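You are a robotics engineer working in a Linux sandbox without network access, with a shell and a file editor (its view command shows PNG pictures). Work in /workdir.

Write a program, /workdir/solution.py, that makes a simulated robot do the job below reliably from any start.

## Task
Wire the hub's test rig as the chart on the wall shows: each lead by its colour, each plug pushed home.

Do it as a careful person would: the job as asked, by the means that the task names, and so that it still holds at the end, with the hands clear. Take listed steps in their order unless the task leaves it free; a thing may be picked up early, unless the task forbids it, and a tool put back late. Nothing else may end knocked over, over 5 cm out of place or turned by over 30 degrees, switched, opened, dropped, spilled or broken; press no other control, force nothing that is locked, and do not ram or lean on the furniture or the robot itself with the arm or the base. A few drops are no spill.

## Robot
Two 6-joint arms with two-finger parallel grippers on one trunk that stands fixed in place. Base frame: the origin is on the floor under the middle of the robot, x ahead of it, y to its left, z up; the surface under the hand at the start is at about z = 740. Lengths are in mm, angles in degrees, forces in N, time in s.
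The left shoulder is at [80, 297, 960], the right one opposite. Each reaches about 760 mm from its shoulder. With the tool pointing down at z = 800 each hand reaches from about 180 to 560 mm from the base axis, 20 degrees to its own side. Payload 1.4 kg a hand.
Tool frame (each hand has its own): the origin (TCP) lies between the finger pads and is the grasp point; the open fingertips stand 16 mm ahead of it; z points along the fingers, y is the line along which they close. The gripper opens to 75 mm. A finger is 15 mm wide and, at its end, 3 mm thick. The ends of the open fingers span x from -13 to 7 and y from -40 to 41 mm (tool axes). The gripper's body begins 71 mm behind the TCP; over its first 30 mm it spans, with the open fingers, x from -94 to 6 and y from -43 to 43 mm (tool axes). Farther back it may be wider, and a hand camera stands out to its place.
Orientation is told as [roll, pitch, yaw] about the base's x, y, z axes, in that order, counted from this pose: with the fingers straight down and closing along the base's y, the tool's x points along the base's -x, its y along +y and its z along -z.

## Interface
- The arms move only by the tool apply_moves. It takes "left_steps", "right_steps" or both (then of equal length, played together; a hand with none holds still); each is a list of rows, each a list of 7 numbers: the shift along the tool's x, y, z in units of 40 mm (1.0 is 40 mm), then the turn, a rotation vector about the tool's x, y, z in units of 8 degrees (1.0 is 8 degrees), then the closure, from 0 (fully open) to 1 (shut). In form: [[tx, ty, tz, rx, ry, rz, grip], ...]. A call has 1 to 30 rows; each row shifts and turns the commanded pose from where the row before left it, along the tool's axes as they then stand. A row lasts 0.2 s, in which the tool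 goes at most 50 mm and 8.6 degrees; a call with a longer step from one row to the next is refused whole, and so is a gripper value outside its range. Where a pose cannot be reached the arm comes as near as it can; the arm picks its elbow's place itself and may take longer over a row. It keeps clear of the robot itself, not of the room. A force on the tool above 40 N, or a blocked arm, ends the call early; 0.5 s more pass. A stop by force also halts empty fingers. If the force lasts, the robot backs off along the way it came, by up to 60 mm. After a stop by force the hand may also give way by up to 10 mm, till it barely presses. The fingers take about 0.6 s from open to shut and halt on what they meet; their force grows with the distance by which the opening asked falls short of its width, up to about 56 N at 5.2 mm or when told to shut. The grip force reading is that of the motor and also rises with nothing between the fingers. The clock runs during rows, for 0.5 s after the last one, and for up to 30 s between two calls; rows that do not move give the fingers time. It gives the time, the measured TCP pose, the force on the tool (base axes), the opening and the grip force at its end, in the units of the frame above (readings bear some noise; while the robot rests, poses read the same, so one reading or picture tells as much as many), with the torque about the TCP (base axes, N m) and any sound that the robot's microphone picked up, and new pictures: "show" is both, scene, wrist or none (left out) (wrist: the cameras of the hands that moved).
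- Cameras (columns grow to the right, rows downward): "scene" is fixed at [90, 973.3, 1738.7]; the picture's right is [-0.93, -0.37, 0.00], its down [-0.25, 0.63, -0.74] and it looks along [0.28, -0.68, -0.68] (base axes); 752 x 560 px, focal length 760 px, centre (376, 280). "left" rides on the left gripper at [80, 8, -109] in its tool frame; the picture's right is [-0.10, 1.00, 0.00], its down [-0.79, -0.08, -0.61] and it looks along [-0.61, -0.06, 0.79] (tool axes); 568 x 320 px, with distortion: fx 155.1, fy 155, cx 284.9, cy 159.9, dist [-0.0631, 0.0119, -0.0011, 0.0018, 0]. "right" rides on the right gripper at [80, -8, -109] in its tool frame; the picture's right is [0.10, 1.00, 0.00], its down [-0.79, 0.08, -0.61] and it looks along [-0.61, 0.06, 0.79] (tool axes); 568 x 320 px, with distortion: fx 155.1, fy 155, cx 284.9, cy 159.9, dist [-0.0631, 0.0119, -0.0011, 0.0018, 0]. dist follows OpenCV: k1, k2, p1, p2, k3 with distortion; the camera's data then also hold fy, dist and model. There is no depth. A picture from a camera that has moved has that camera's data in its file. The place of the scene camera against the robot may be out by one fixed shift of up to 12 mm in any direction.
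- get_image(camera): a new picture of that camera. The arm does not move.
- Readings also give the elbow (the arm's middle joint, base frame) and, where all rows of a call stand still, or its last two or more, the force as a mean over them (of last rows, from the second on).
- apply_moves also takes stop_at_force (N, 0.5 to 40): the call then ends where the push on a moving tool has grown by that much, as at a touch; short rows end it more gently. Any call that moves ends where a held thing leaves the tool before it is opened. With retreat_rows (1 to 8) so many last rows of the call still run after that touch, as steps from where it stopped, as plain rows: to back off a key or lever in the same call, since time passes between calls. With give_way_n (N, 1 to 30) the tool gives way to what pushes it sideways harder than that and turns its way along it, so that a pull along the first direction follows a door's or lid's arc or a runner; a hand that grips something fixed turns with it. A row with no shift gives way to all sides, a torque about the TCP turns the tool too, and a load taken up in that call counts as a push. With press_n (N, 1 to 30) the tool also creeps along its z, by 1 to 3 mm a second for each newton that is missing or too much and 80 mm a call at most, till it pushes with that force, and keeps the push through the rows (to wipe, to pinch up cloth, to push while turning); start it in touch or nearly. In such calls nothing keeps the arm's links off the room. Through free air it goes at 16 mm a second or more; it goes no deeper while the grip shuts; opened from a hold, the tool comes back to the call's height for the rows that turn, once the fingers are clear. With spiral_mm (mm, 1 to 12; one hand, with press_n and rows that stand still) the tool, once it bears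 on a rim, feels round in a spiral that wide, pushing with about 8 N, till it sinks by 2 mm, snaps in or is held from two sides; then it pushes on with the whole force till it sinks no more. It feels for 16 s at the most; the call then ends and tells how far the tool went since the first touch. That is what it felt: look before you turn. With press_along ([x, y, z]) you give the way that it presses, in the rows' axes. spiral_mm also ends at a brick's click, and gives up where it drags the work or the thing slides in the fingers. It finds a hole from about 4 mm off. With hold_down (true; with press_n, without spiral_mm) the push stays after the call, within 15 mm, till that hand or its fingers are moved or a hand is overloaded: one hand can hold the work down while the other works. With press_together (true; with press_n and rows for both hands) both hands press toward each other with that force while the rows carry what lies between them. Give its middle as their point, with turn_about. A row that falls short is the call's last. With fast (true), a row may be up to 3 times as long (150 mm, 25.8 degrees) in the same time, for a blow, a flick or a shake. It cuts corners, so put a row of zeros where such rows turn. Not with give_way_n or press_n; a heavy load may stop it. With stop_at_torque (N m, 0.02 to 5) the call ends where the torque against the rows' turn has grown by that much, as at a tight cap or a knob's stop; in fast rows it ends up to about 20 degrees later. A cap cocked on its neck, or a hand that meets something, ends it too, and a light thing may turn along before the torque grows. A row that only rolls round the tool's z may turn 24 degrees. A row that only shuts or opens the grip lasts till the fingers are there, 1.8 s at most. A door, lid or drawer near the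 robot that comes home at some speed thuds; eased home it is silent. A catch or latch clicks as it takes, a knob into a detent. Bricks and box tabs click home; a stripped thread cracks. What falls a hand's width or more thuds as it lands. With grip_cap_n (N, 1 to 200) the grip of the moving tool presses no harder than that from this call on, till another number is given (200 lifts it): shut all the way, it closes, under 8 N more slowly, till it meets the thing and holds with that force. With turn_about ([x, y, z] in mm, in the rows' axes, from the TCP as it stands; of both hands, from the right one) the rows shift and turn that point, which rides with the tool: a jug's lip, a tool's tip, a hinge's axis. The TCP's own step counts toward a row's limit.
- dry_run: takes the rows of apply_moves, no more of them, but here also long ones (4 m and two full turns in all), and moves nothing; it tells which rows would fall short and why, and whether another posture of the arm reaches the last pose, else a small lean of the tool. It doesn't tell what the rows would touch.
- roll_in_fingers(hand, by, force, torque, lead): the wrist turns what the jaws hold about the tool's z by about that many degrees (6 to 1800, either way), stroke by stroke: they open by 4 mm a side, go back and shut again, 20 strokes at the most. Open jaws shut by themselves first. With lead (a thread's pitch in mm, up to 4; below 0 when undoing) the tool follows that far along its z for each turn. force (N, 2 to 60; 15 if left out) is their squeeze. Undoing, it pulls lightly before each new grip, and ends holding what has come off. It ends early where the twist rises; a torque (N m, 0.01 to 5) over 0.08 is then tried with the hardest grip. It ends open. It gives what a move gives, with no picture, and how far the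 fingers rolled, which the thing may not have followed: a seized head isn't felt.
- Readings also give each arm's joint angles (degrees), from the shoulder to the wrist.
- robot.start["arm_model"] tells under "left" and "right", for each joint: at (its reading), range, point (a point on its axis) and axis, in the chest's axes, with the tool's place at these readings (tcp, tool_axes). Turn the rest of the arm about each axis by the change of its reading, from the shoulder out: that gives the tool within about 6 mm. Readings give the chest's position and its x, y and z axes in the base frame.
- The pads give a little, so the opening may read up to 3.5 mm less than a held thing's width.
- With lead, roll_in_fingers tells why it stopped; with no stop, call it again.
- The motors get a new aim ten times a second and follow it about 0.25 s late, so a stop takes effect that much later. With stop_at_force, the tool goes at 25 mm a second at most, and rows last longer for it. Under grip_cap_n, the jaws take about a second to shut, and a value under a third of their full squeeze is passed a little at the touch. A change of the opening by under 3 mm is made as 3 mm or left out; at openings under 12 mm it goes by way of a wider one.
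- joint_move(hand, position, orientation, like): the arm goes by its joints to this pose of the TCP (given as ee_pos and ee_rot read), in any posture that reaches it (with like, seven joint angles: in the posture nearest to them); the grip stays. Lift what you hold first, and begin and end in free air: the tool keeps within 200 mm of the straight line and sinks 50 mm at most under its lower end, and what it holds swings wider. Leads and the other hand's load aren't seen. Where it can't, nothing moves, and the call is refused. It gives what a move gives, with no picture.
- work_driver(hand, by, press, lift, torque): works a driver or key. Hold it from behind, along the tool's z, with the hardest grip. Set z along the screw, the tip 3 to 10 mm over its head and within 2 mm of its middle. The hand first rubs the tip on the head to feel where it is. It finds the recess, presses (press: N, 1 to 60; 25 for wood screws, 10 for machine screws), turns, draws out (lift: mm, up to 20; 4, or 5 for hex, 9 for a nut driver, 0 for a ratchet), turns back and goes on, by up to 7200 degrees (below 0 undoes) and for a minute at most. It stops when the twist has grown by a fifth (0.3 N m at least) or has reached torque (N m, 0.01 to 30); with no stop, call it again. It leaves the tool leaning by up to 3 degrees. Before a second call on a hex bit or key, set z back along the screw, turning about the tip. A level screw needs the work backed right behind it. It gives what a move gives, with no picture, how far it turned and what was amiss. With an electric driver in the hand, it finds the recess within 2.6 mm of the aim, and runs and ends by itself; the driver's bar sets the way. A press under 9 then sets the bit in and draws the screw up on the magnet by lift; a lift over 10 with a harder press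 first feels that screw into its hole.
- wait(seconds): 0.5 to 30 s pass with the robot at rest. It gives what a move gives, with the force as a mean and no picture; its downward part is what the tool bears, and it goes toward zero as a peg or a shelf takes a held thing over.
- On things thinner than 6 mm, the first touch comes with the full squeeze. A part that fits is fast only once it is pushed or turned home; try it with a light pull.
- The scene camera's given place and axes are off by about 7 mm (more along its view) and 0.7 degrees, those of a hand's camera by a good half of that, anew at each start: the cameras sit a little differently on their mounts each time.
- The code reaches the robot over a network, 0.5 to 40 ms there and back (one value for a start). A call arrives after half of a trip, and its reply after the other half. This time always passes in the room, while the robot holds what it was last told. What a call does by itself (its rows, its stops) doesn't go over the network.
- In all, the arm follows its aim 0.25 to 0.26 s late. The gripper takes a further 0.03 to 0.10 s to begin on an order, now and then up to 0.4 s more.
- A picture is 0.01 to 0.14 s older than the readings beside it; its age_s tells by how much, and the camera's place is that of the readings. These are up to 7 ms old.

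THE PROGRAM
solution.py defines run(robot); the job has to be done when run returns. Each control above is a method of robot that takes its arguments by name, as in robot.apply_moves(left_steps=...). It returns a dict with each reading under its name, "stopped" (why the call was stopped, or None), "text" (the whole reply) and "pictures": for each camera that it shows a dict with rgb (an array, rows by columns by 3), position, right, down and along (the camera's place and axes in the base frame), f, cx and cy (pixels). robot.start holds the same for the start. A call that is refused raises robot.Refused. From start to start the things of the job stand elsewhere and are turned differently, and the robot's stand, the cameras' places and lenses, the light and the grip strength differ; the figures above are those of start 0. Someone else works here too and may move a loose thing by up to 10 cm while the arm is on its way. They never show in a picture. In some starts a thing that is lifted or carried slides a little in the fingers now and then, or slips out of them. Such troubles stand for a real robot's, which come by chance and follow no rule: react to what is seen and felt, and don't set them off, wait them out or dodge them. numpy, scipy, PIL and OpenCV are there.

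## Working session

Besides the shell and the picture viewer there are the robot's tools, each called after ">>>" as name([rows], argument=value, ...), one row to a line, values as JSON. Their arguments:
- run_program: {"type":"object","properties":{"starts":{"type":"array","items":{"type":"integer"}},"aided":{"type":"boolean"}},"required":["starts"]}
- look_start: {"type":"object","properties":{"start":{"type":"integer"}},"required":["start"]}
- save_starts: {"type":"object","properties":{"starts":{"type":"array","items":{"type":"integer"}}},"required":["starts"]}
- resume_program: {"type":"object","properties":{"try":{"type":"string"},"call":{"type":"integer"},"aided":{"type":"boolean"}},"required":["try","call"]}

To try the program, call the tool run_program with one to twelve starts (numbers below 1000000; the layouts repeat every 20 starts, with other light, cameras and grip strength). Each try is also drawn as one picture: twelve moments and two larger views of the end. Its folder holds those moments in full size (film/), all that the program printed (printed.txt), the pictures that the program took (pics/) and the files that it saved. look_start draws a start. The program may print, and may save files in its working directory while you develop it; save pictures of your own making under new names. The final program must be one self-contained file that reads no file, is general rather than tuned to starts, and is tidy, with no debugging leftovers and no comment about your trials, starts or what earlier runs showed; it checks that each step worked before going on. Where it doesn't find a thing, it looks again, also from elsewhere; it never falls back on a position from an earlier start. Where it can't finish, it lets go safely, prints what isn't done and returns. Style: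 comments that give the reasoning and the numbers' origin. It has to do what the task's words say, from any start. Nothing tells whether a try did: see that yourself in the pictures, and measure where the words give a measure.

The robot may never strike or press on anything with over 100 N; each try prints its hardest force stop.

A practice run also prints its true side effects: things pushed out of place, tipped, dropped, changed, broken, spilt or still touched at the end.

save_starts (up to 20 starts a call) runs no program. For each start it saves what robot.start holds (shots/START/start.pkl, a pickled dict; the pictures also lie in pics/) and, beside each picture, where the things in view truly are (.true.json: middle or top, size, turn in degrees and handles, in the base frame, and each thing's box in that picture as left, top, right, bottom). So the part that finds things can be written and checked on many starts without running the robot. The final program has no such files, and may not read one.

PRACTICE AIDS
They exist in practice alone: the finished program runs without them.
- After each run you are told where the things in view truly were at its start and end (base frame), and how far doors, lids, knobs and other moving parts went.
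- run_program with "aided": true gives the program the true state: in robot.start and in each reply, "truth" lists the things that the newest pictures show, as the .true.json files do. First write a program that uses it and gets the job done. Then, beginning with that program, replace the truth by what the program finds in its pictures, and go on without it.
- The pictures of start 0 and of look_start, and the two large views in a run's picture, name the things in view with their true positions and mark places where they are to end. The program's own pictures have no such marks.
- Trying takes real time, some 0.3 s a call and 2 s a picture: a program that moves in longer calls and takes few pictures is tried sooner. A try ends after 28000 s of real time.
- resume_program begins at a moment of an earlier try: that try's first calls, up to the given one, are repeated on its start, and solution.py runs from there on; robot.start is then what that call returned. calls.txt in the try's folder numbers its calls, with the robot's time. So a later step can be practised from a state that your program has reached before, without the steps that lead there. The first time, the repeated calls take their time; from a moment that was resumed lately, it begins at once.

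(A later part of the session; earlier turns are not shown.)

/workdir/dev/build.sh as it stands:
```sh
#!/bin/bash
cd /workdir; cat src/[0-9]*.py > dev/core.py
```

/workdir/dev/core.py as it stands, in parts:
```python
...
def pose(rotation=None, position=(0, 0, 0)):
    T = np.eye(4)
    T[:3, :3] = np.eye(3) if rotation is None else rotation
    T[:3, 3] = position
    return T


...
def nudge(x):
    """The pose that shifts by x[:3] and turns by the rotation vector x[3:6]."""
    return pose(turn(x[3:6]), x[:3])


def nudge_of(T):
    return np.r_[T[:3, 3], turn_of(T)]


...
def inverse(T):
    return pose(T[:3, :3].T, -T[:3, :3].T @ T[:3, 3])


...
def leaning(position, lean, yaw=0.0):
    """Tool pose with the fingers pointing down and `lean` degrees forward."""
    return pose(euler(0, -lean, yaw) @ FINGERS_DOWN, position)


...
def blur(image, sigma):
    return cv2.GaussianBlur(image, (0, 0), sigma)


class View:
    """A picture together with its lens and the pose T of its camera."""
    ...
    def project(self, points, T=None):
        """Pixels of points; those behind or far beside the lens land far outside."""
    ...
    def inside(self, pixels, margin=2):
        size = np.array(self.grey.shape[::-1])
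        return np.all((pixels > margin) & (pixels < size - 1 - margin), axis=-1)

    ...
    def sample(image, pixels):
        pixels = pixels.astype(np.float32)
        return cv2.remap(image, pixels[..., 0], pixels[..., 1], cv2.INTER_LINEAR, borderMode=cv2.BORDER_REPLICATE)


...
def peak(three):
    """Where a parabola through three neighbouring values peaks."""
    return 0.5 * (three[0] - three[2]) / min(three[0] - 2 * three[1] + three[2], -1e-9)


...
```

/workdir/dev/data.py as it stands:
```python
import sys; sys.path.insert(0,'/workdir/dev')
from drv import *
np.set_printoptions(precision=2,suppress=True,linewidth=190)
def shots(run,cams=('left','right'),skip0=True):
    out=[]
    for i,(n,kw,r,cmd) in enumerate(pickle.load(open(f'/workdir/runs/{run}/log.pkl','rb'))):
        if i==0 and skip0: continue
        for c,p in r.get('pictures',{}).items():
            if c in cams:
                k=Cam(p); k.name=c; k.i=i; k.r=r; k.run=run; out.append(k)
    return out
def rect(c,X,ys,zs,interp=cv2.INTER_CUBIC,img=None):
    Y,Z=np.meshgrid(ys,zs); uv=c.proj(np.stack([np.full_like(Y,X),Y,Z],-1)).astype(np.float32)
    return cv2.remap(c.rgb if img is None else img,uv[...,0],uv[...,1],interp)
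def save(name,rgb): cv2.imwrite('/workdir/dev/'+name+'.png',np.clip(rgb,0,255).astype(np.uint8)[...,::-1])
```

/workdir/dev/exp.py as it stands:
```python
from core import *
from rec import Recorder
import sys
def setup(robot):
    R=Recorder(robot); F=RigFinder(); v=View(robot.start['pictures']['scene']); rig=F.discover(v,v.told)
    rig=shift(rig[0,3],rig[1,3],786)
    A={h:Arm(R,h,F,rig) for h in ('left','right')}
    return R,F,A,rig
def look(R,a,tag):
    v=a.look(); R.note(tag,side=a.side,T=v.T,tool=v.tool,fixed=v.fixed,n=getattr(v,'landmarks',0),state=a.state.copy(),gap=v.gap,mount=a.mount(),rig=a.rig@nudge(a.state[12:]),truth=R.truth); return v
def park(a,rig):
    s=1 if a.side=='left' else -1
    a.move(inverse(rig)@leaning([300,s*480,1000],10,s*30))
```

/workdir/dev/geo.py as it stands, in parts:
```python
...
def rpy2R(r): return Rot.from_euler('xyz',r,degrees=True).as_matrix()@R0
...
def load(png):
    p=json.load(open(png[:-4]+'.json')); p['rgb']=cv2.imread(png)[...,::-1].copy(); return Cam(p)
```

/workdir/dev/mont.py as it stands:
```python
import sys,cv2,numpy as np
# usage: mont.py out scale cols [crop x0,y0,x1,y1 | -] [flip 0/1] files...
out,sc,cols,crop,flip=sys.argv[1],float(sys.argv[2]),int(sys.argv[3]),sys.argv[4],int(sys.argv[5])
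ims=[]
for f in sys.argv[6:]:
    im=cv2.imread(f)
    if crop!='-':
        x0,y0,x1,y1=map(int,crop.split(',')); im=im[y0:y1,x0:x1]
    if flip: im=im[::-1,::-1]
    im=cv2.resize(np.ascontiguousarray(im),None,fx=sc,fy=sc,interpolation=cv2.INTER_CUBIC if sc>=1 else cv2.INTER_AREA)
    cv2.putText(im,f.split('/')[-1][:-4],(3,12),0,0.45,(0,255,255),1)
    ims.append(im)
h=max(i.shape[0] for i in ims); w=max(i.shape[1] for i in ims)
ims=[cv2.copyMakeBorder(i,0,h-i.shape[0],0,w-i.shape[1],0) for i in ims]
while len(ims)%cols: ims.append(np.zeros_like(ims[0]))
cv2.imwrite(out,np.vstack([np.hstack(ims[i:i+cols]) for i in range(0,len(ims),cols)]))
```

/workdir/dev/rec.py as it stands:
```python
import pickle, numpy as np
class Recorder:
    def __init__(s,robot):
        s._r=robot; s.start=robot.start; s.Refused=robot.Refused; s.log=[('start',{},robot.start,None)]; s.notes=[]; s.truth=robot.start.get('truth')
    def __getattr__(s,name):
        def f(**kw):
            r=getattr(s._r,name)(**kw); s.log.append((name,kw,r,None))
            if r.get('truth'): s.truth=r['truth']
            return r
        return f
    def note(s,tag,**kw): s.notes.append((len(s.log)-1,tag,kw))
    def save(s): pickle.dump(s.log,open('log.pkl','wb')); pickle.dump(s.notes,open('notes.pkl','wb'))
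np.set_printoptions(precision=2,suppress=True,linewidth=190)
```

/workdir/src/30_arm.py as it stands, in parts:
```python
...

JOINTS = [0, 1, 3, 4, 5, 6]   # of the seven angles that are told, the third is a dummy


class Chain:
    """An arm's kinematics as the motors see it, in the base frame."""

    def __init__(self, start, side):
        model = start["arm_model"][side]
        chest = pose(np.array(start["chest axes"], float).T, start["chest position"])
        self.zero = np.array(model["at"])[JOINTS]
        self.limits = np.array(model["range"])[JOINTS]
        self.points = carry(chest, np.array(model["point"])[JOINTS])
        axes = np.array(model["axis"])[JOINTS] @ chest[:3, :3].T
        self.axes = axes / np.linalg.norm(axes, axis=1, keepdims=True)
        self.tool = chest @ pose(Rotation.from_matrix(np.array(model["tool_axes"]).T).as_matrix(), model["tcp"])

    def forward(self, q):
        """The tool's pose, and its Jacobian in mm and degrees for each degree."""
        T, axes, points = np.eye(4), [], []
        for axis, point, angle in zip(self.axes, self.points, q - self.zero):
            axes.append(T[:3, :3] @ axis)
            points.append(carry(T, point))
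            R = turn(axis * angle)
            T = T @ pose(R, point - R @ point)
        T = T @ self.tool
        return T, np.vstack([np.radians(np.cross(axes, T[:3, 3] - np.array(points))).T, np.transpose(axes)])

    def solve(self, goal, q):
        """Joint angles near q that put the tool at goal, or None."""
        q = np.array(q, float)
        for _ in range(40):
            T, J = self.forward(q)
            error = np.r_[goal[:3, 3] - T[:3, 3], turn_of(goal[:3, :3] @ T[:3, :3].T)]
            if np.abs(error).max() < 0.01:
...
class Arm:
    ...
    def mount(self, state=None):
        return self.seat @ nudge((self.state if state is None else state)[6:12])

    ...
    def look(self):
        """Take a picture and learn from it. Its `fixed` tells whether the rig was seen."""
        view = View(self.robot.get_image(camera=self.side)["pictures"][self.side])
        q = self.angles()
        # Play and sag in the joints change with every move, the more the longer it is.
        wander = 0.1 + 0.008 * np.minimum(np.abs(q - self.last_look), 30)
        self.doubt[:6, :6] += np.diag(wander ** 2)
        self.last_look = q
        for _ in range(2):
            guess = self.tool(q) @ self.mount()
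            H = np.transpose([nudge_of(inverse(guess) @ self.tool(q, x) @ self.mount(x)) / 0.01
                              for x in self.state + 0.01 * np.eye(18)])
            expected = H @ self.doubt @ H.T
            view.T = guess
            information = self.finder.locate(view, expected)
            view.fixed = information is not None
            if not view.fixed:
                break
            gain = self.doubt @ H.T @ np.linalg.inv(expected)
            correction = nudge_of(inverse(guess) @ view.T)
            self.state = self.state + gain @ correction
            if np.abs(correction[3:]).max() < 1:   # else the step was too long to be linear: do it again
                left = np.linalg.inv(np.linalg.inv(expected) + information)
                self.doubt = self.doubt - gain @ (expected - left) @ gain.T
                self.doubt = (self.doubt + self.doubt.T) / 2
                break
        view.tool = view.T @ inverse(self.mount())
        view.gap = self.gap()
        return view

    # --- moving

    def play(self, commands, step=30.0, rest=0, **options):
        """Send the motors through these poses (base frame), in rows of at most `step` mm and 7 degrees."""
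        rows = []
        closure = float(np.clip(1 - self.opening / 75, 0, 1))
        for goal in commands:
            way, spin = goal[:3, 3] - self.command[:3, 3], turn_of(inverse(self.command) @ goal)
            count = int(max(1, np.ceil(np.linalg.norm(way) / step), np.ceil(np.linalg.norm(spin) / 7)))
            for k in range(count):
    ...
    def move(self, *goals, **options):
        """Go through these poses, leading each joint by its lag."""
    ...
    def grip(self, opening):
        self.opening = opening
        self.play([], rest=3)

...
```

```bash
cd /workdir/dev; python3 -c "
from data import *
import core as C
for i in range(20):
    T=json.load(open(f'../shots/{i}/pics/000_scene.true.json'))['things']
    for t in T:
        if 'plug' in t['name'] and (abs(t['yaw']+90)>38 or t['tilt'] not in (89,90,91) or t['foot_top_z'][0]>741 or t['foot_top_z'][1]-t['foot_top_z'][0]>t['size'][1]+2): print(i,t['name'],t['centre'],t['yaw'],t['tilt'],t['foot_top_z'])
rows=[]
for st in (0,2,6):
    L=pickle.load(open(f'../runs/006_start{st}/log.pkl','rb')); N=pickle.load(open(f'../runs/006_start{st}/notes.pkl','rb'))
    row=[]
    for h in ('left','right'):
      for op in (1,0):
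        a=np.max([C.View(L[i][2]['pictures'][h]).grey for i,t,k in N if k['side']==h and (k['gap']>50)==op],0)
        row.append(cv2.resize(a[125:250,190:380][::-1,::-1],None,fx=2.4,fy=2.4,interpolation=cv2.INTER_CUBIC))
    rows.append(np.hstack(row))
save('a',np.dstack([np.vstack(rows)]*3))
"
```

```text
4 orange network plug [369.0, 186.0, 746.0] -68.0 88 [739.0, 753.0]
8 orange network plug [354.0, 212.0, 748.0] -110.0 87 [739.0, 756.0]
9 orange network plug [414.0, 117.0, 746.0] -67.0 88 [739.0, 753.0]
9 white round plug [425.0, -50.0, 746.0] -87.0 87 [739.0, 752.0]
11 black round plug [360.0, 253.0, 745.0] 141.0 90 [740.0, 750.0]
11 black round plug [367.0, 235.0, 746.0] 117.0 95 [738.0, 754.0]
13 black round plug [346.0, 325.0, 745.0] 160.0 90 [739.0, 751.0]
13 black round plug [386.0, 300.0, 745.0] 125.0 90 [739.0, 751.0]
13 orange network plug [432.0, 217.0, 747.0] -25.0 90 [740.0, 754.0]
16 grey narrow plug [412.0, 16.0, 752.0] -55.0 92 [747.0, 757.0]
18 green wide plug [430.0, 68.0, 745.0] -117.0 86 [739.0, 751.0]
19 orange network plug [465.0, 231.0, 746.0] -115.0 88 [739.0, 754.0]
```

View /workdir/dev/a.png

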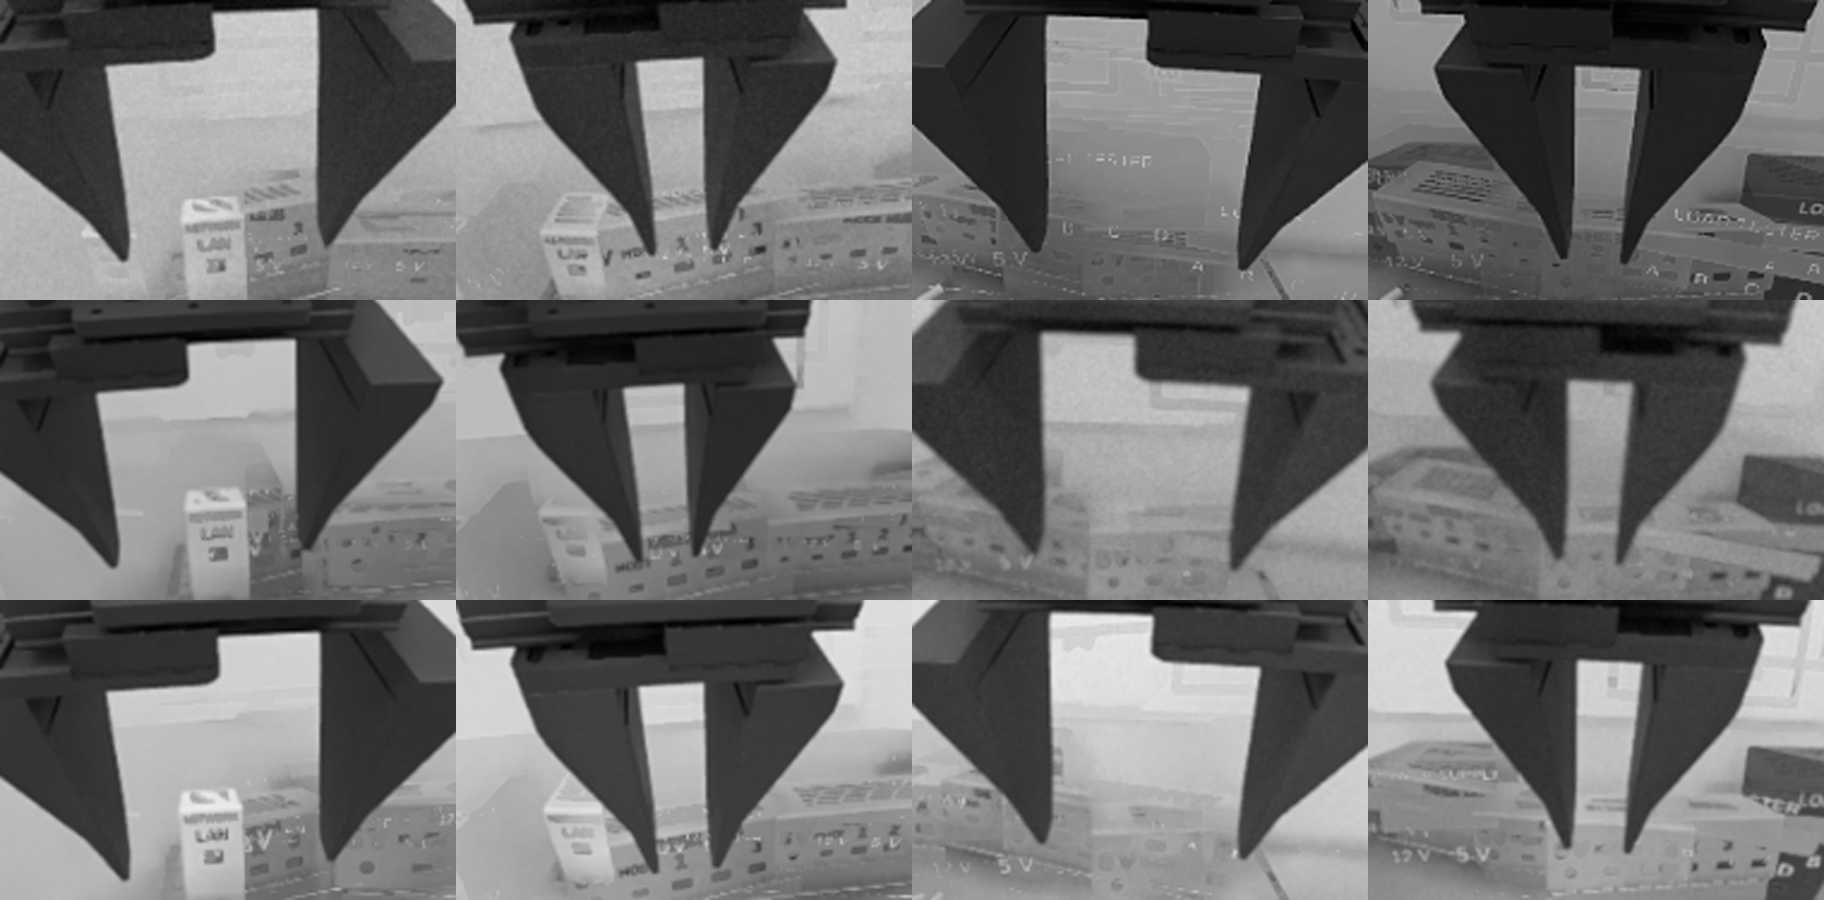

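```bash
cd /workdir/dev; cat > fitf.py <<'E'
from data import *
import core as C
from scipy.optimize import least_squares
D=[]
for st in (0,2,6,9,11,16):
    L=pickle.load(open(f'../runs/006_start{st}/log.pkl','rb')); N=pickle.load(open(f'../runs/006_start{st}/notes.pkl','rb'))
    for h in ('left','right'):
        s=L[0][2]; seat=C.inverse(C.pose(rpy2R(s[h+'_ee_rot']),s[h+'_ee_pos']))@C.View(s['pictures'][h]).told
        for op in (1,0):
            I=[(i,k) for i,t,k in N if k['side']==h and (k['gap']>50)==op]
            v=C.View(L[I[0][0]][2]['pictures'][h]); v.grey=C.blur(np.max([C.View(L[i][2]['pictures'][h]).grey for i,k in I],0),.7)
            D.append(dict(v=v,seat=seat,gap=np.mean([k['gap'] for i,k in I]),m=len(D)//2,h=h))
def verts(sh,gap,sg):
    zs=(16,sh[0],-35); out=[]
    for z,(xa,xb,t,t2) in zip(zs,np.reshape(sh[1:13],(3,4))):
        out.append([[xa,sg*(gap/2+sh[13]),z],[xb,sg*(gap/2+sh[13]),z],[xb,sg*(gap/2+t),z],[xa,sg*(gap/2+t2),z]])
    return np.array(out)
sh=np.array([5,-6,6,2.5,2.5,-14,6,6,4,-45,6,22,8,0.]); sh0=sh.copy(); M=np.zeros((len(D)//2,6))
def edges(d,sh,m):
    T=d['seat']@C.nudge(m); out=[]
    for sg in (1,-1):
        V=verts(sh,d['gap'],sg)
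        for k in (0,1):
            P=V[k:k+2].reshape(-1,3); uv=d['v'].project(P,T); H=cv2.convexHull(uv.astype(np.float32),returnPoints=False)[:,0]
            for a,b in zip(H,np.roll(H,-1)):
                if (a<4)!=(b<4) or (k==0 and a<4): out.append((sg,k,a,b))
    return out
def pts(d,sh,m,E):
    T=d['seat']@C.nudge(m); A=[];B=[]
    V={sg:verts(sh,d['gap'],sg).reshape(-1,3) for sg in (1,-1)}
    A=np.array([V[sg][4*k+a] for sg,k,a,b,f in E]);B=np.array([V[sg][4*k+b] for sg,k,a,b,f in E]); f=np.array([e[4] for e in E])[:,None]
    p=d['v'].project(A+(B-A)*f,T); t=d['v'].project(B,T)-d['v'].project(A,T); t/=np.linalg.norm(t,axis=1)[:,None]
    return p,np.c_[t[:,1],-t[:,0]]
for i in range(len(M)):   # coarse
    d=D[2*i]; E=[e+(f,) for e in edges(d,sh,M[i]) for f in (.1,.3,.5,.7,.9)]; p,n=pts(d,sh,M[i],E); best=[]
    for dx in range(-12,13):
        for dy in range(-12,13):
            q=p+[dx,dy]; best.append(((C.View.sample(d['v'].grey,(q+1.5*n)[None])-C.View.sample(d['v'].grey,(q-1.5*n)[None])).sum(),dx,dy))
    _,dx,dy=max(best); M[i,:2]=[-dx*.9,-dy*.9]
for it in range(7):
    for d in D:
        E=[]
        for e in edges(d,sh,M[d['m']]):
            p,_=pts(d,sh,M[d['m']],[e+(0,),e+(1,)]); n=max(1,int(np.linalg.norm(p[0]-p[1])/3)); E+=[e+((j+.5)/n,) for j in range(n)]
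        p,n=pts(d,sh,M[d['m']],E); w=5 if it<3 else 2.5; o=np.arange(-w,w+.01,.25)
        prof=C.View.sample(d['v'].grey,p[:,None]+n[:,None]*o[None,:,None]); g=np.gradient(cv2.GaussianBlur(prof,(9,1),2),axis=1); j=g[:,1:-1].argmax(1)+1
        off=o[j]+.25*np.array([C.peak(g[a,b-1:b+2]) for a,b in enumerate(j)]).clip(-1,1); d['E']=E; d['q']=p+n*off[:,None]; d['n']=n
    def res(x):
        s=x[:14]; m=x[14:].reshape(-1,6)
        return np.concatenate([((pts(d,s,m[d['m']],d['E'])[0]-d['q'])*d['n']).sum(1)/.3 for d in D]+[(s-sh0)/5,(m/[3,3,3,.35,.35,.35]).ravel()])
    r=least_squares(res,np.r_[sh,M.ravel()],loss='soft_l1',max_nfev=5); sh=r.x[:14]; M=r.x[14:].reshape(-1,6); print(it,sh,np.median(np.abs(r.fun))*.3,flush=True)
print(M,M.mean(0),M.std(0))
row=[]
for d in D[:8]:
    im=np.dstack([cv2.resize(d['v'].grey[115:200,220:350],None,fx=3.5,fy=3.5,interpolation=cv2.INTER_CUBIC)]*3).copy()
    for u in pts(d,sh,M[d['m']],d['E'])[0]: u=(u-[220,115]+.5)*3.5-.5; cv2.circle(im,(int(u[0]+.5),int(u[1]+.5)),1,(255,0,0),-1)
    row.append(im[::-1,::-1])
save('a',np.vstack([np.hstack(row[:4]),np.hstack(row[4:])]))
E
time python3 fitf.py
```

```text
0 [  4.69  -6.15   8.1    4.13   2.5  -14.61   5.62   4.42   4.   -44.03   4.9   19.45   8.     0.75] 0.5595871509641042
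1 [  2.09  -6.37   6.43   3.77   2.5  -17.5    6.01   4.83   4.   -40.32   8.4   15.84   8.     0.57] 0.2728553994816131
2 [ -5.84  -6.5    6.36   3.24   2.5  -23.04   7.36   5.56   4.   -40.18   7.85  15.7    8.     0.79] 0.22854000019366805
3 [-10.54  -7.03   6.     3.21   2.5  -26.03   7.56   6.62   4.   -39.99   7.67  16.05   8.     0.78] 0.18988706195852828
4 [-12.42  -7.14   6.17   3.15   2.5  -26.99   7.5    7.26   4.   -40.01   7.56  16.44   8.     0.72] 0.14815727915798382
5 [-12.98  -7.2    6.22   3.12   2.5  -27.3    7.56   7.39   4.   -40.07   7.57  16.52   8.     0.72] 0.1393714958139538
6 [-13.01  -7.2    6.23   3.13   2.5  -27.29   7.56   7.4    4.   -40.11   7.58  16.53   8.     0.72] 0.13725452144179956
[[-0.31 -2.75  1.55  0.22  0.45 -0.03]
 [ 0.05 -1.24  2.78 -0.13  0.26 -0.09]
 [-8.41  0.18 -6.31  0.04  0.04  0.47]
 [-2.9   1.69  0.32  0.33  0.51  0.27]
 [ 2.11  2.33  2.93 -0.19 -0.13  0.54]
 [ 0.76 -3.88 -1.45  0.41  0.1   0.12]
 [-3.04  2.56 -2.29 -0.36  0.05  0.04]
 [ 1.98 -0.39  5.91 -0.27  0.12 -0.18]
 [-0.9  -0.15  4.99  0.08 -0.01  0.17]
 [-2.12  3.11 -6.42 -0.37  0.25 -0.11]
 [ 1.01 -2.26 -2.17  0.18 -0.05  0.25]
 [-2.33  2.83 -4.61 -0.33 -0.09 -0.1 ]] [-1.17  0.17 -0.4  -0.03  0.12  0.11] [2.78 2.27 3.99 0.27 0.2  0.22]
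real	0m21.186s
user	0m23.102s
sys	0m0.270s
```

View /workdir/dev/a.png

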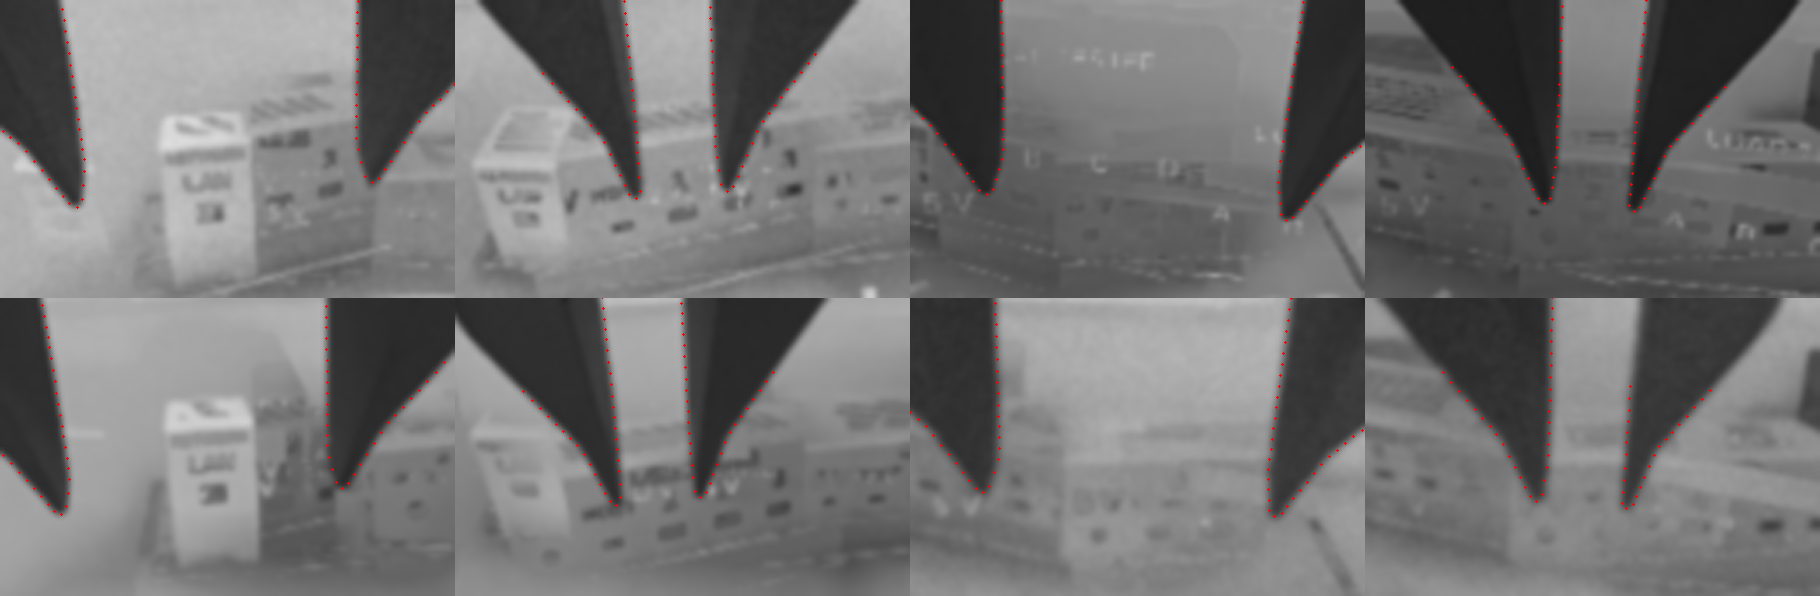

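```bash
cd /workdir/dev; python3 -c "
from data import *
import core as C
T,obs=pickle.load(open('ba.pkl','rb')); k=1.0022; G=Rot.from_rotvec([.00095,0,0]).as_matrix()
V=[]
logs={}
for run,i,name,p,R,p0,R0_ in obs:
    if run not in logs: logs[run]=pickle.load(open(f'../runs/{run}/log.pkl','rb'))
    v=C.View(logs[run][i][2]['pictures'][name]); v.T=C.pose(G@R,G@(p-[545,320-43.43,880-102.56])/k); V.append(v)
tr=[t for t in logs[run][0][2]['truth'] if 'plug' in t['name']]
rows=[]
for t in [tr[i] for i in (1,3,4,5,7,8,9)]:
    P=np.array(t['centre'])-[543,287,786]
    c=[(np.linalg.norm(v.T[:3,3]-P)*((P-v.T[:3,3])@v.T[:3,2])**.5,j) for j,v in enumerate(V) if v.inside(v.project(P),22)]
    c.sort(); row=[]
    for _,j in c[0:24:4]:
        u=V[j].project(P); row.append(cv2.resize(cv2.getRectSubPix(V[j].rgb,(84,56),tuple(map(float,u)))[::-1,::-1],None,fx=3.4,fy=3.4,interpolation=cv2.INTER_CUBIC))
    rows.append(np.hstack(row))
save('a',np.vstack(rows))
"
```

```text
Traceback (most recent call last):
  File "<string>", line 19, in <module>
    save('a',np.vstack(rows))
             ~~~~~~~~~^^^^^^
ValueError: all the input array dimensions except for the concatenation axis must match exactly, but along dimension 1, the array at index 0 has size 572 and the array at index 1 has size 1716
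```

View /workdir/dev/a.png

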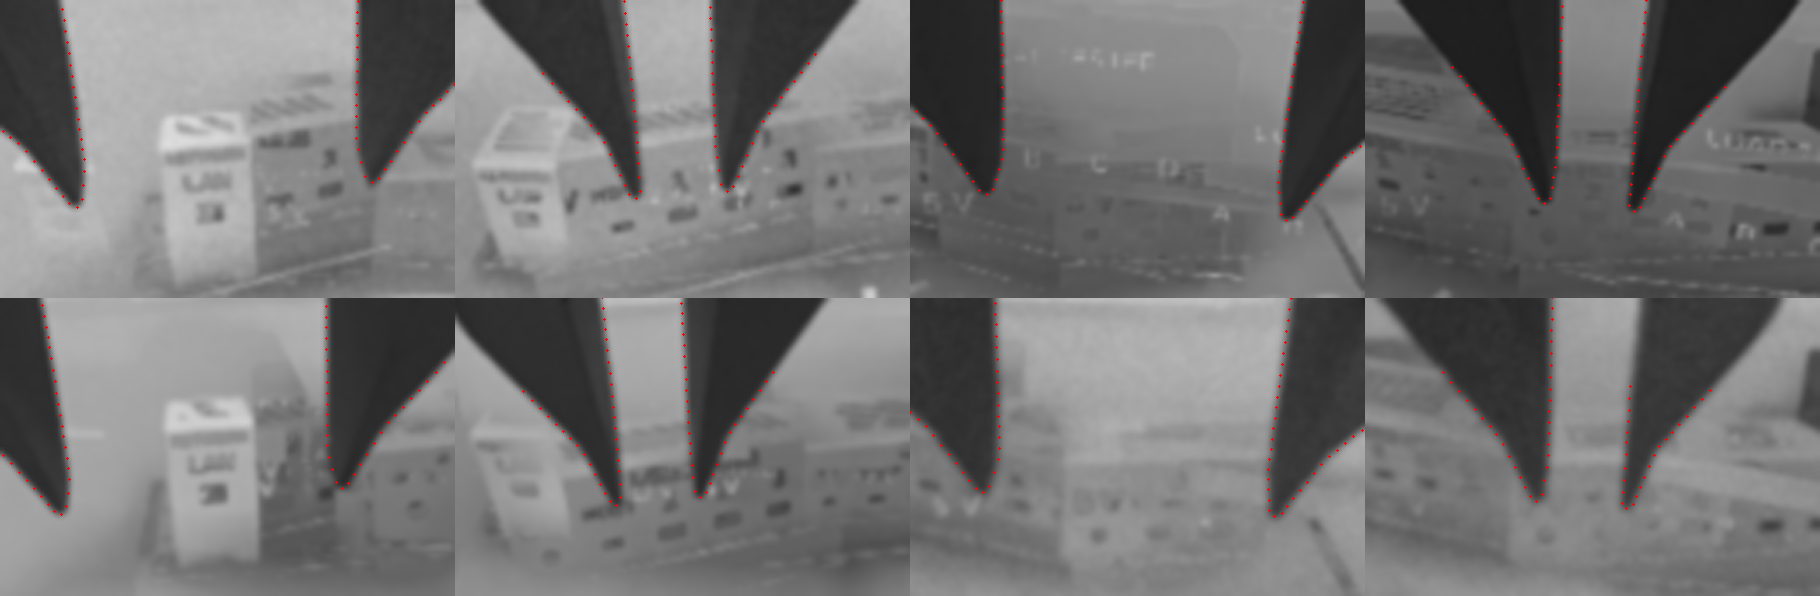

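```bash
cd /workdir; python3 - <<'E'
s=open('src/30_arm.py').read()
s=s.replace('''JOINTS = [0, 1, 3, 4, 5, 6]   # of the seven angles that are told, the third is a dummy
''','''JOINTS = [0, 1, 3, 4, 5, 6]   # of the seven angles that are told, the third is a dummy

# A finger's cross sections in the tool frame, measured from its outline in the
# hand cameras: z, x of its far edge, x of its near edge, thickness at each.
FINGER = [(16, -7.2, 6.2, 2.5, 3.1), (-13, -27.3, 7.6, 4.0, 7.4), (-35, -40.1, 7.6, 8.0, 16.5),
          (-71, -94.0, 7.6, 10.0, 30.0)]


def finger_pieces(gap, sections=3):
    """Both fingers as convex pieces of eight corners each."""
    pieces = []
    for side in (1, -1):
        rings = [[(far, side * (gap / 2 + 0.7), z), (near, side * (gap / 2 + 0.7), z),
                  (near, side * (gap / 2 + thick), z), (far, side * (gap / 2 + thin), z)]
                 for z, far, near, thin, thick in FINGER[:sections]]
        pieces += [np.array(a + b) for a, b in zip(rings, rings[1:])]
    return pieces


def finger_outline(view, gap, mount):
    """Points on the fingers' outline (tool frame) and its outward direction in the picture."""
    points, outward = [], []
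    for piece in finger_pieces(gap):
        pixels = view.project(piece, mount)
        hull = cv2.convexHull(pixels.astype(np.float32), returnPoints=False)[:, 0]
        for a, b in zip(hull, np.roll(hull, -1)):
            if piece[a, 2] != piece[b, 2] or piece[a, 2] == FINGER[0][0]:   # no cut between two pieces
                along = pixels[b] - pixels[a]
                count = max(1, int(np.linalg.norm(along) / 3))
                points += [piece[a] + (piece[b] - piece[a]) * (k + 0.5) / count for k in range(count)]
                outward += [np.array([along[1], -along[0]]) / np.linalg.norm(along)] * count
    return np.array(points), np.array(outward)
''')
a=s.index("            gain = self.doubt @ H.T"); b=s.index("        view.tool = view.T")
s=s[:a]+'''            correction = nudge_of(inverse(guess) @ view.T)
            linear = np.abs(correction[3:]).max() < 1   # a longer step has to be taken again from where it ends
            self.learn(H, correction, information if linear else np.zeros((6, 6)))
            if linear:
                break
'''+s[b:]
s=s.replace('''    # --- moving
''','''    def learn(self, H, correction, information):
        """Kalman update: a fit with this information has moved H @ state by `correction`."""
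        expected = H @ self.doubt @ H.T
        gain = self.doubt @ H.T @ np.linalg.inv(expected)
        self.state = self.state + gain @ correction
        doubt = self.doubt - gain @ (expected - np.linalg.inv(np.linalg.inv(expected) + information)) @ gain.T
        self.doubt = (doubt + doubt.T) / 2

    def find_fingers(self, groups):
        """Learn the camera's seat from the fingers' outline. Each group holds views with one opening.

        The fingers are darker than nearly all that passes behind them, so the
        brightest value of each pixel leaves them alone on a light ground.
        """
        view = groups[0][0]
        images = [blur(np.max([v.grey for v in group], 0), 0.7) for group in groups]
        gaps = [group[0].gap for group in groups]
        H = np.eye(18)[6:12]
        whiten = np.linalg.inv(np.linalg.cholesky(H @ self.doubt @ H.T))
        start = self.mount()

        def contrast(offset):
            total = 0.0
            for image, (points, outward) in zip(images, outlines):
                pixels = view.project(points, start @ nudge(offset))[None]
                total += (view.sample(image, pixels + 1.5 * outward) - view.sample(image, pixels - 1.5 * outward)).sum()
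            return total

        outlines = [finger_outline(view, gap, start) for gap in gaps]
        grid = np.arange(-12.0, 12.1, 1.5)
        x = max((np.array([a, b, c, 0, 0, 0]) for a in grid for b in grid for c in (-7, 0, 7)), key=contrast)
        for reach in (4, 3, 2, 2):
            steps = np.arange(-reach, reach + 0.01, 0.25)
            edges = []
            for image, gap in zip(images, gaps):
                points, outward = finger_outline(view, gap, start @ nudge(x))
                pixels = view.project(points, start @ nudge(x))
                profile = view.sample(image, pixels[:, None] + outward[:, None] * steps[:, None])
                rise = np.gradient(cv2.GaussianBlur(profile, (9, 1), 2), axis=1)
                edges.append((points, outward, pixels + outward * steps[rise.argmax(1), None]))
            points, outward, pixels = (np.concatenate(part) for part in zip(*edges))

            def misfit(x):
                return np.r_[((view.project(points, start @ nudge(x)) - pixels) * outward).sum(1) / 0.5, whiten @ x]

            fit = least_squares(misfit, x, loss="soft_l1")
            x = fit.x
        if np.median(np.abs(fit.fun[:-6])) > 1:
            return False
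        self.learn(H, x, fit.jac[:-6].T @ fit.jac[:-6])
        return True

    # --- moving
''')
open('src/30_arm.py','w').write(s)
E
dev/build.sh
cat >> dev/exp.py <<'E'
def survey(R,a):
    ss=(200,330,100,20) if a.side=='left' else (400,300,520,620)
    G=[]
    for op,P in ((75,zip(ss,(-140,-110,-110,-140),(120,80,130,70),(25,35,15,35),(0,-15,10,0))),(20,zip(ss[2::-1],(-110,-110,-140),(130,80,120),(15,35,25),(10,-15,0)))):
        a.grip(op); g=[]
        for s,x,z,l,yw in P:
            a.move(leaning([x,-s,z],l,yw)); g.append(look(R,a,'survey'))
        G.append(g)
    print('fingers',a.find_fingers(G),a.state)
def true_plugs(R,a,rig=None):
    rig=a.rig@nudge(a.state[12:]) if rig is None else rig
    return [(t['name'],np.array(t['centre'])-rig[:3,3],t['yaw']+90) for t in R.truth if 'plug' in t['name']]
E
cat > solution.py <<'E'
import sys; sys.path.insert(0,'/workdir/dev')
from exp import *
def run(robot):
    R,F,A,rig=setup(robot); sys.stdout=open('out.txt','w')
    try:
        park(A['right'],rig); a=A['left']; survey(R,a)
        for n,p,yaw in true_plugs(R,a)[1::2]+true_plugs(R,a)[4:5]:
            for dx,dy,z,l,yw in ((70,0,-18,30,0),(85,0,0,20,0),(60,45,-15,32,0),(60,-45,-15,32,0),(0,0,20,35,0)):
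                a.move(leaning([min(p[0]+dx,-45),p[1]+dy,z],l,yw)); v=look(R,a,n); print(n,p,yaw,v.fixed)
        a.move(leaning([-150,-100,100],20))
    finally: R.save(); sys.stdout.flush()
E
```

```text
(no output)
```

>>> run_program(starts=[10], aided=true)

```text
start 10: the program ran to its end; ended at 65 s after 78 calls; force stops 2, the hardest at 40 N; side effects: none; picture: runs/007_start10/film.png
truly, at the start (base frame, mm): black test lead middle [228.0, 408.0, 742.0]; black round plug middle [316.0, 368.0, 745.0], turned -127.0 degrees; black round plug middle [292.0, 336.0, 745.0], turned -127.0 degrees; orange test lead middle [233.0, 243.0, 742.0]; orange network plug middle [324.0, 277.0, 746.0], turned -81.0 degrees; orange network plug middle [330.0, 238.0, 746.0], turned -81.0 degrees; grey test lead middle [266.0, 177.0, 742.0]; grey wide plug middle [375.0, 195.0, 744.0], turned -91.0 degrees; grey narrow plug middle [373.0, 155.0, 743.0], turned -91.0 degrees; white test lead middle [258.0, 85.0, 742.0]; white round plug middle [354.0, 91.0, 745.0], turned -99.0 degrees; white round plug middle [348.0, 51.0, 745.0], turned -99.0 degrees; green test lead middle [249.0, -18.0, 743.0]; green wide plug middle [358.0, -1.0, 744.0], turned -83.0 degrees; green narrow plug middle [356.0, -33.0, 743.0], turned -91.0 degrees; red test lead middle [272.0, -73.0, 742.0]
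truly, at the end (base frame, mm): black test lead middle [228.0, 408.0, 742.0]; black round plug middle [316.0, 368.0, 745.0], turned -127.0 degrees; black round plug middle [292.0, 336.0, 745.0], turned -127.0 degrees; orange test lead middle [233.0, 243.0, 742.0]; orange network plug middle [324.0, 277.0, 746.0], turned -81.0 degrees; orange network plug middle [330.0, 238.0, 746.0], turned -81.0 degrees; grey test lead middle [266.0, 177.0, 742.0]; grey wide plug middle [375.0, 195.0, 744.0], turned -91.0 degrees; grey narrow plug middle [373.0, 155.0, 743.0], turned -91.0 degrees; white test lead middle [258.0, 85.0, 742.0]; white round plug middle [354.0, 91.0, 745.0], turned -99.0 degrees; white round plug middle [348.0, 51.0, 745.0], turned -99.0 degrees; green test lead middle [249.0, -18.0, 743.0]; green wide plug middle [358.0, -1.0, 744.0], turned -83.0 degrees; green narrow plug middle [356.0, -33.0, 743.0], turned -91.0 degrees; red test lead middle [272.0, -73.0, 742.0]
```

```bash
cd /workdir/dev; head -3 ../runs/007_start10/out.txt; grep -c True ../runs/007_start10/out.txt; cat >> data.py <<'E'
import core as C
def views(run,tags=None):
    L=pickle.load(open(f'/workdir/runs/{run}/log.pkl','rb')); N=pickle.load(open(f'/workdir/runs/{run}/notes.pkl','rb')); out=[]
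    for i,t,k in N:
        if 'T' in k and 'side' in k and (tags is None or t in tags):
            v=C.View(L[i][2]['pictures'][k['side']]); v.__dict__.update(k); v.tag=t; v.i=i; out.append(v)
    return out
def crop(v,P,w=84,h=56,sc=3.4,img=None):
    u=v.project(P); return cv2.resize(cv2.getRectSubPix(v.rgb if img is None else img,(w,h),tuple(map(float,u)))[::-1,::-1],None,fx=sc,fy=sc,interpolation=cv2.INTER_CUBIC)
def grid(ims,cols):
    ims=list(ims)
    while len(ims)%cols: ims.append(0*ims[0])
    return np.vstack([np.hstack(ims[i:i+cols]) for i in range(0,len(ims),cols)])
E
python3 -c "
from data import *
V=[v for v in views('007_start10') if v.tag!='survey']
ims=[]
for j,v in enumerate(V):
    ts=[t for t in v.truth if 'plug' in t['name']]; t=(ts[1::2]+ts[4:5])[j//5]
    ims.append(crop(v,np.array(t['centre'])-v.rig[:3,3],120,96,2.9))
save('a',grid(ims,5))
"
```

```text
fingers True [  0.35  -0.14   0.52   1.42   1.06  -1.51   8.5   -0.03   1.91  -0.45   0.8    0.02 -10.05   6.2    0.15  -0.19   0.31   0.  ]
black round plug [-188.94  -52.19  -41.15] -37.0 True
black round plug [-188.94  -52.19  -41.15] -37.0 True
31
```

View /workdir/dev/a.png

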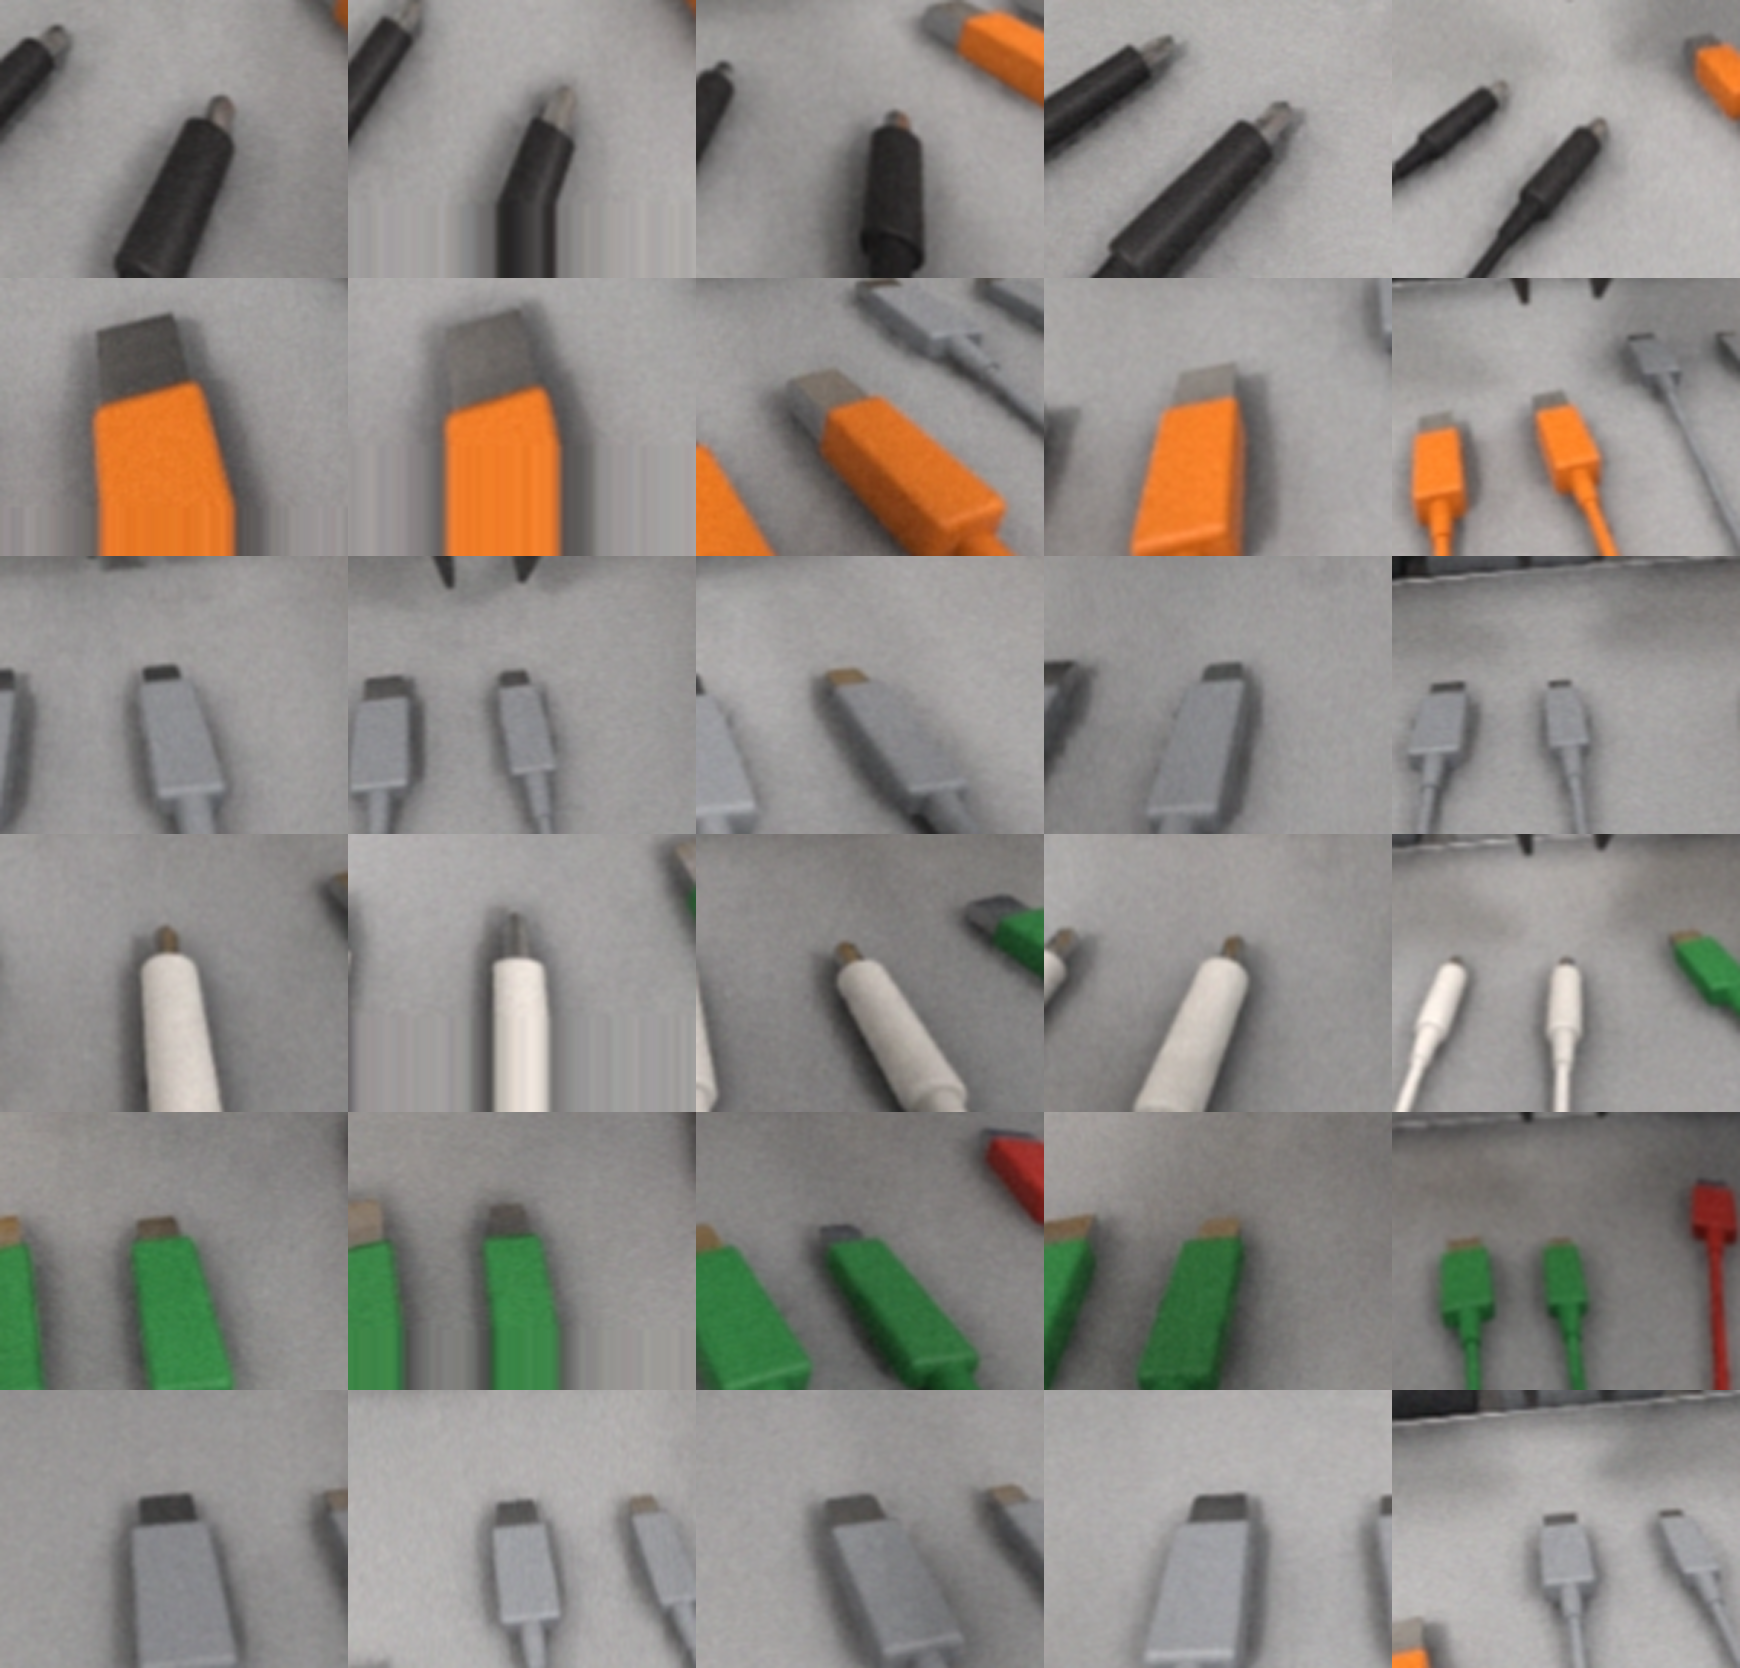

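```bash
cd /workdir/dev; python3 -c "
from data import *
L=pickle.load(open('../runs/007_start10/log.pkl','rb'))
for i,(n,kw,r,_) in enumerate(L):
    if r.get('stopped'):
        for j in (i-2,i):
            r=L[j][2]; print(j,r['stopped'],r['left_ee_pos'],r['left_ee_rot'],r['left_wrist_force'],r['left_joint angles'],len(L[j][1]['left_steps']))
print(L[i][2]['text'][:300]); print([ (i,round(L[i][2]['time'])) for i in range(len(L)) if L[i][2].get('stopped')])
"; python3 mont.py a.png 0.6 1 - 0 ../runs/007_start10/film.png
```

```text
28 None [428.0, 218.5, 760.3] [-2.5, -30.5, 2.5] [-3.1, 1.3, 1.7] [13.3, 28.0, 0.0, 129.6, -7.7, 95.5, 13.6] 6
30 stopped in row 2 (left hand): the force on the tool passed its limit at 40 N (the readings are from after the stop); the commanded pose is now the measured one [431.6, 218.1, 766.8] [-1.9, -27.5, 2.0] [1.1, 0.2, 0.7] [13.1, 28.4, 0.0, 125.0, -0.4, 95.1, 13.5] 2
70 None [426.0, 187.8, 796.1] [-2.1, -17.6, 1.0] [-16.9, -2.4, 10.6] [16.5, 29.4, 0.0, 111.4, 21.8, 93.2, 16.7] 2
72 stopped in row 3 (left hand): the force on the tool passed its limit at 40 N (the readings are from after the stop); the commanded pose is now the measured one [444.7, 212.2, 785.1] [-4.9, -31.1, 0.2] [-0.5, 1.0, 1.4] [12.4, 25.7, 0.0, 125.2, -2.4, 91.7, 10.7] 3
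time: 64.9
left_ee_pos: [340.5, 284.8, 893.9]
left_ee_rot: [-1.5, -21.6, 2.2]
left_wrist_force: [1.5, -2.0, -1.4]
left_wrist_torque: [0.07, -0.09, 0.07]
left_opening: 19.9
left_grip_force: 0.1
left_joint angles: [2.6, -5.0, 0.0, 129.5, 33.8, 90.3, 4.4]
left_elbow: [57.0, 300.0, 1223.0]
right_ee_pos:
[(30, 32), (72, 61)]
```

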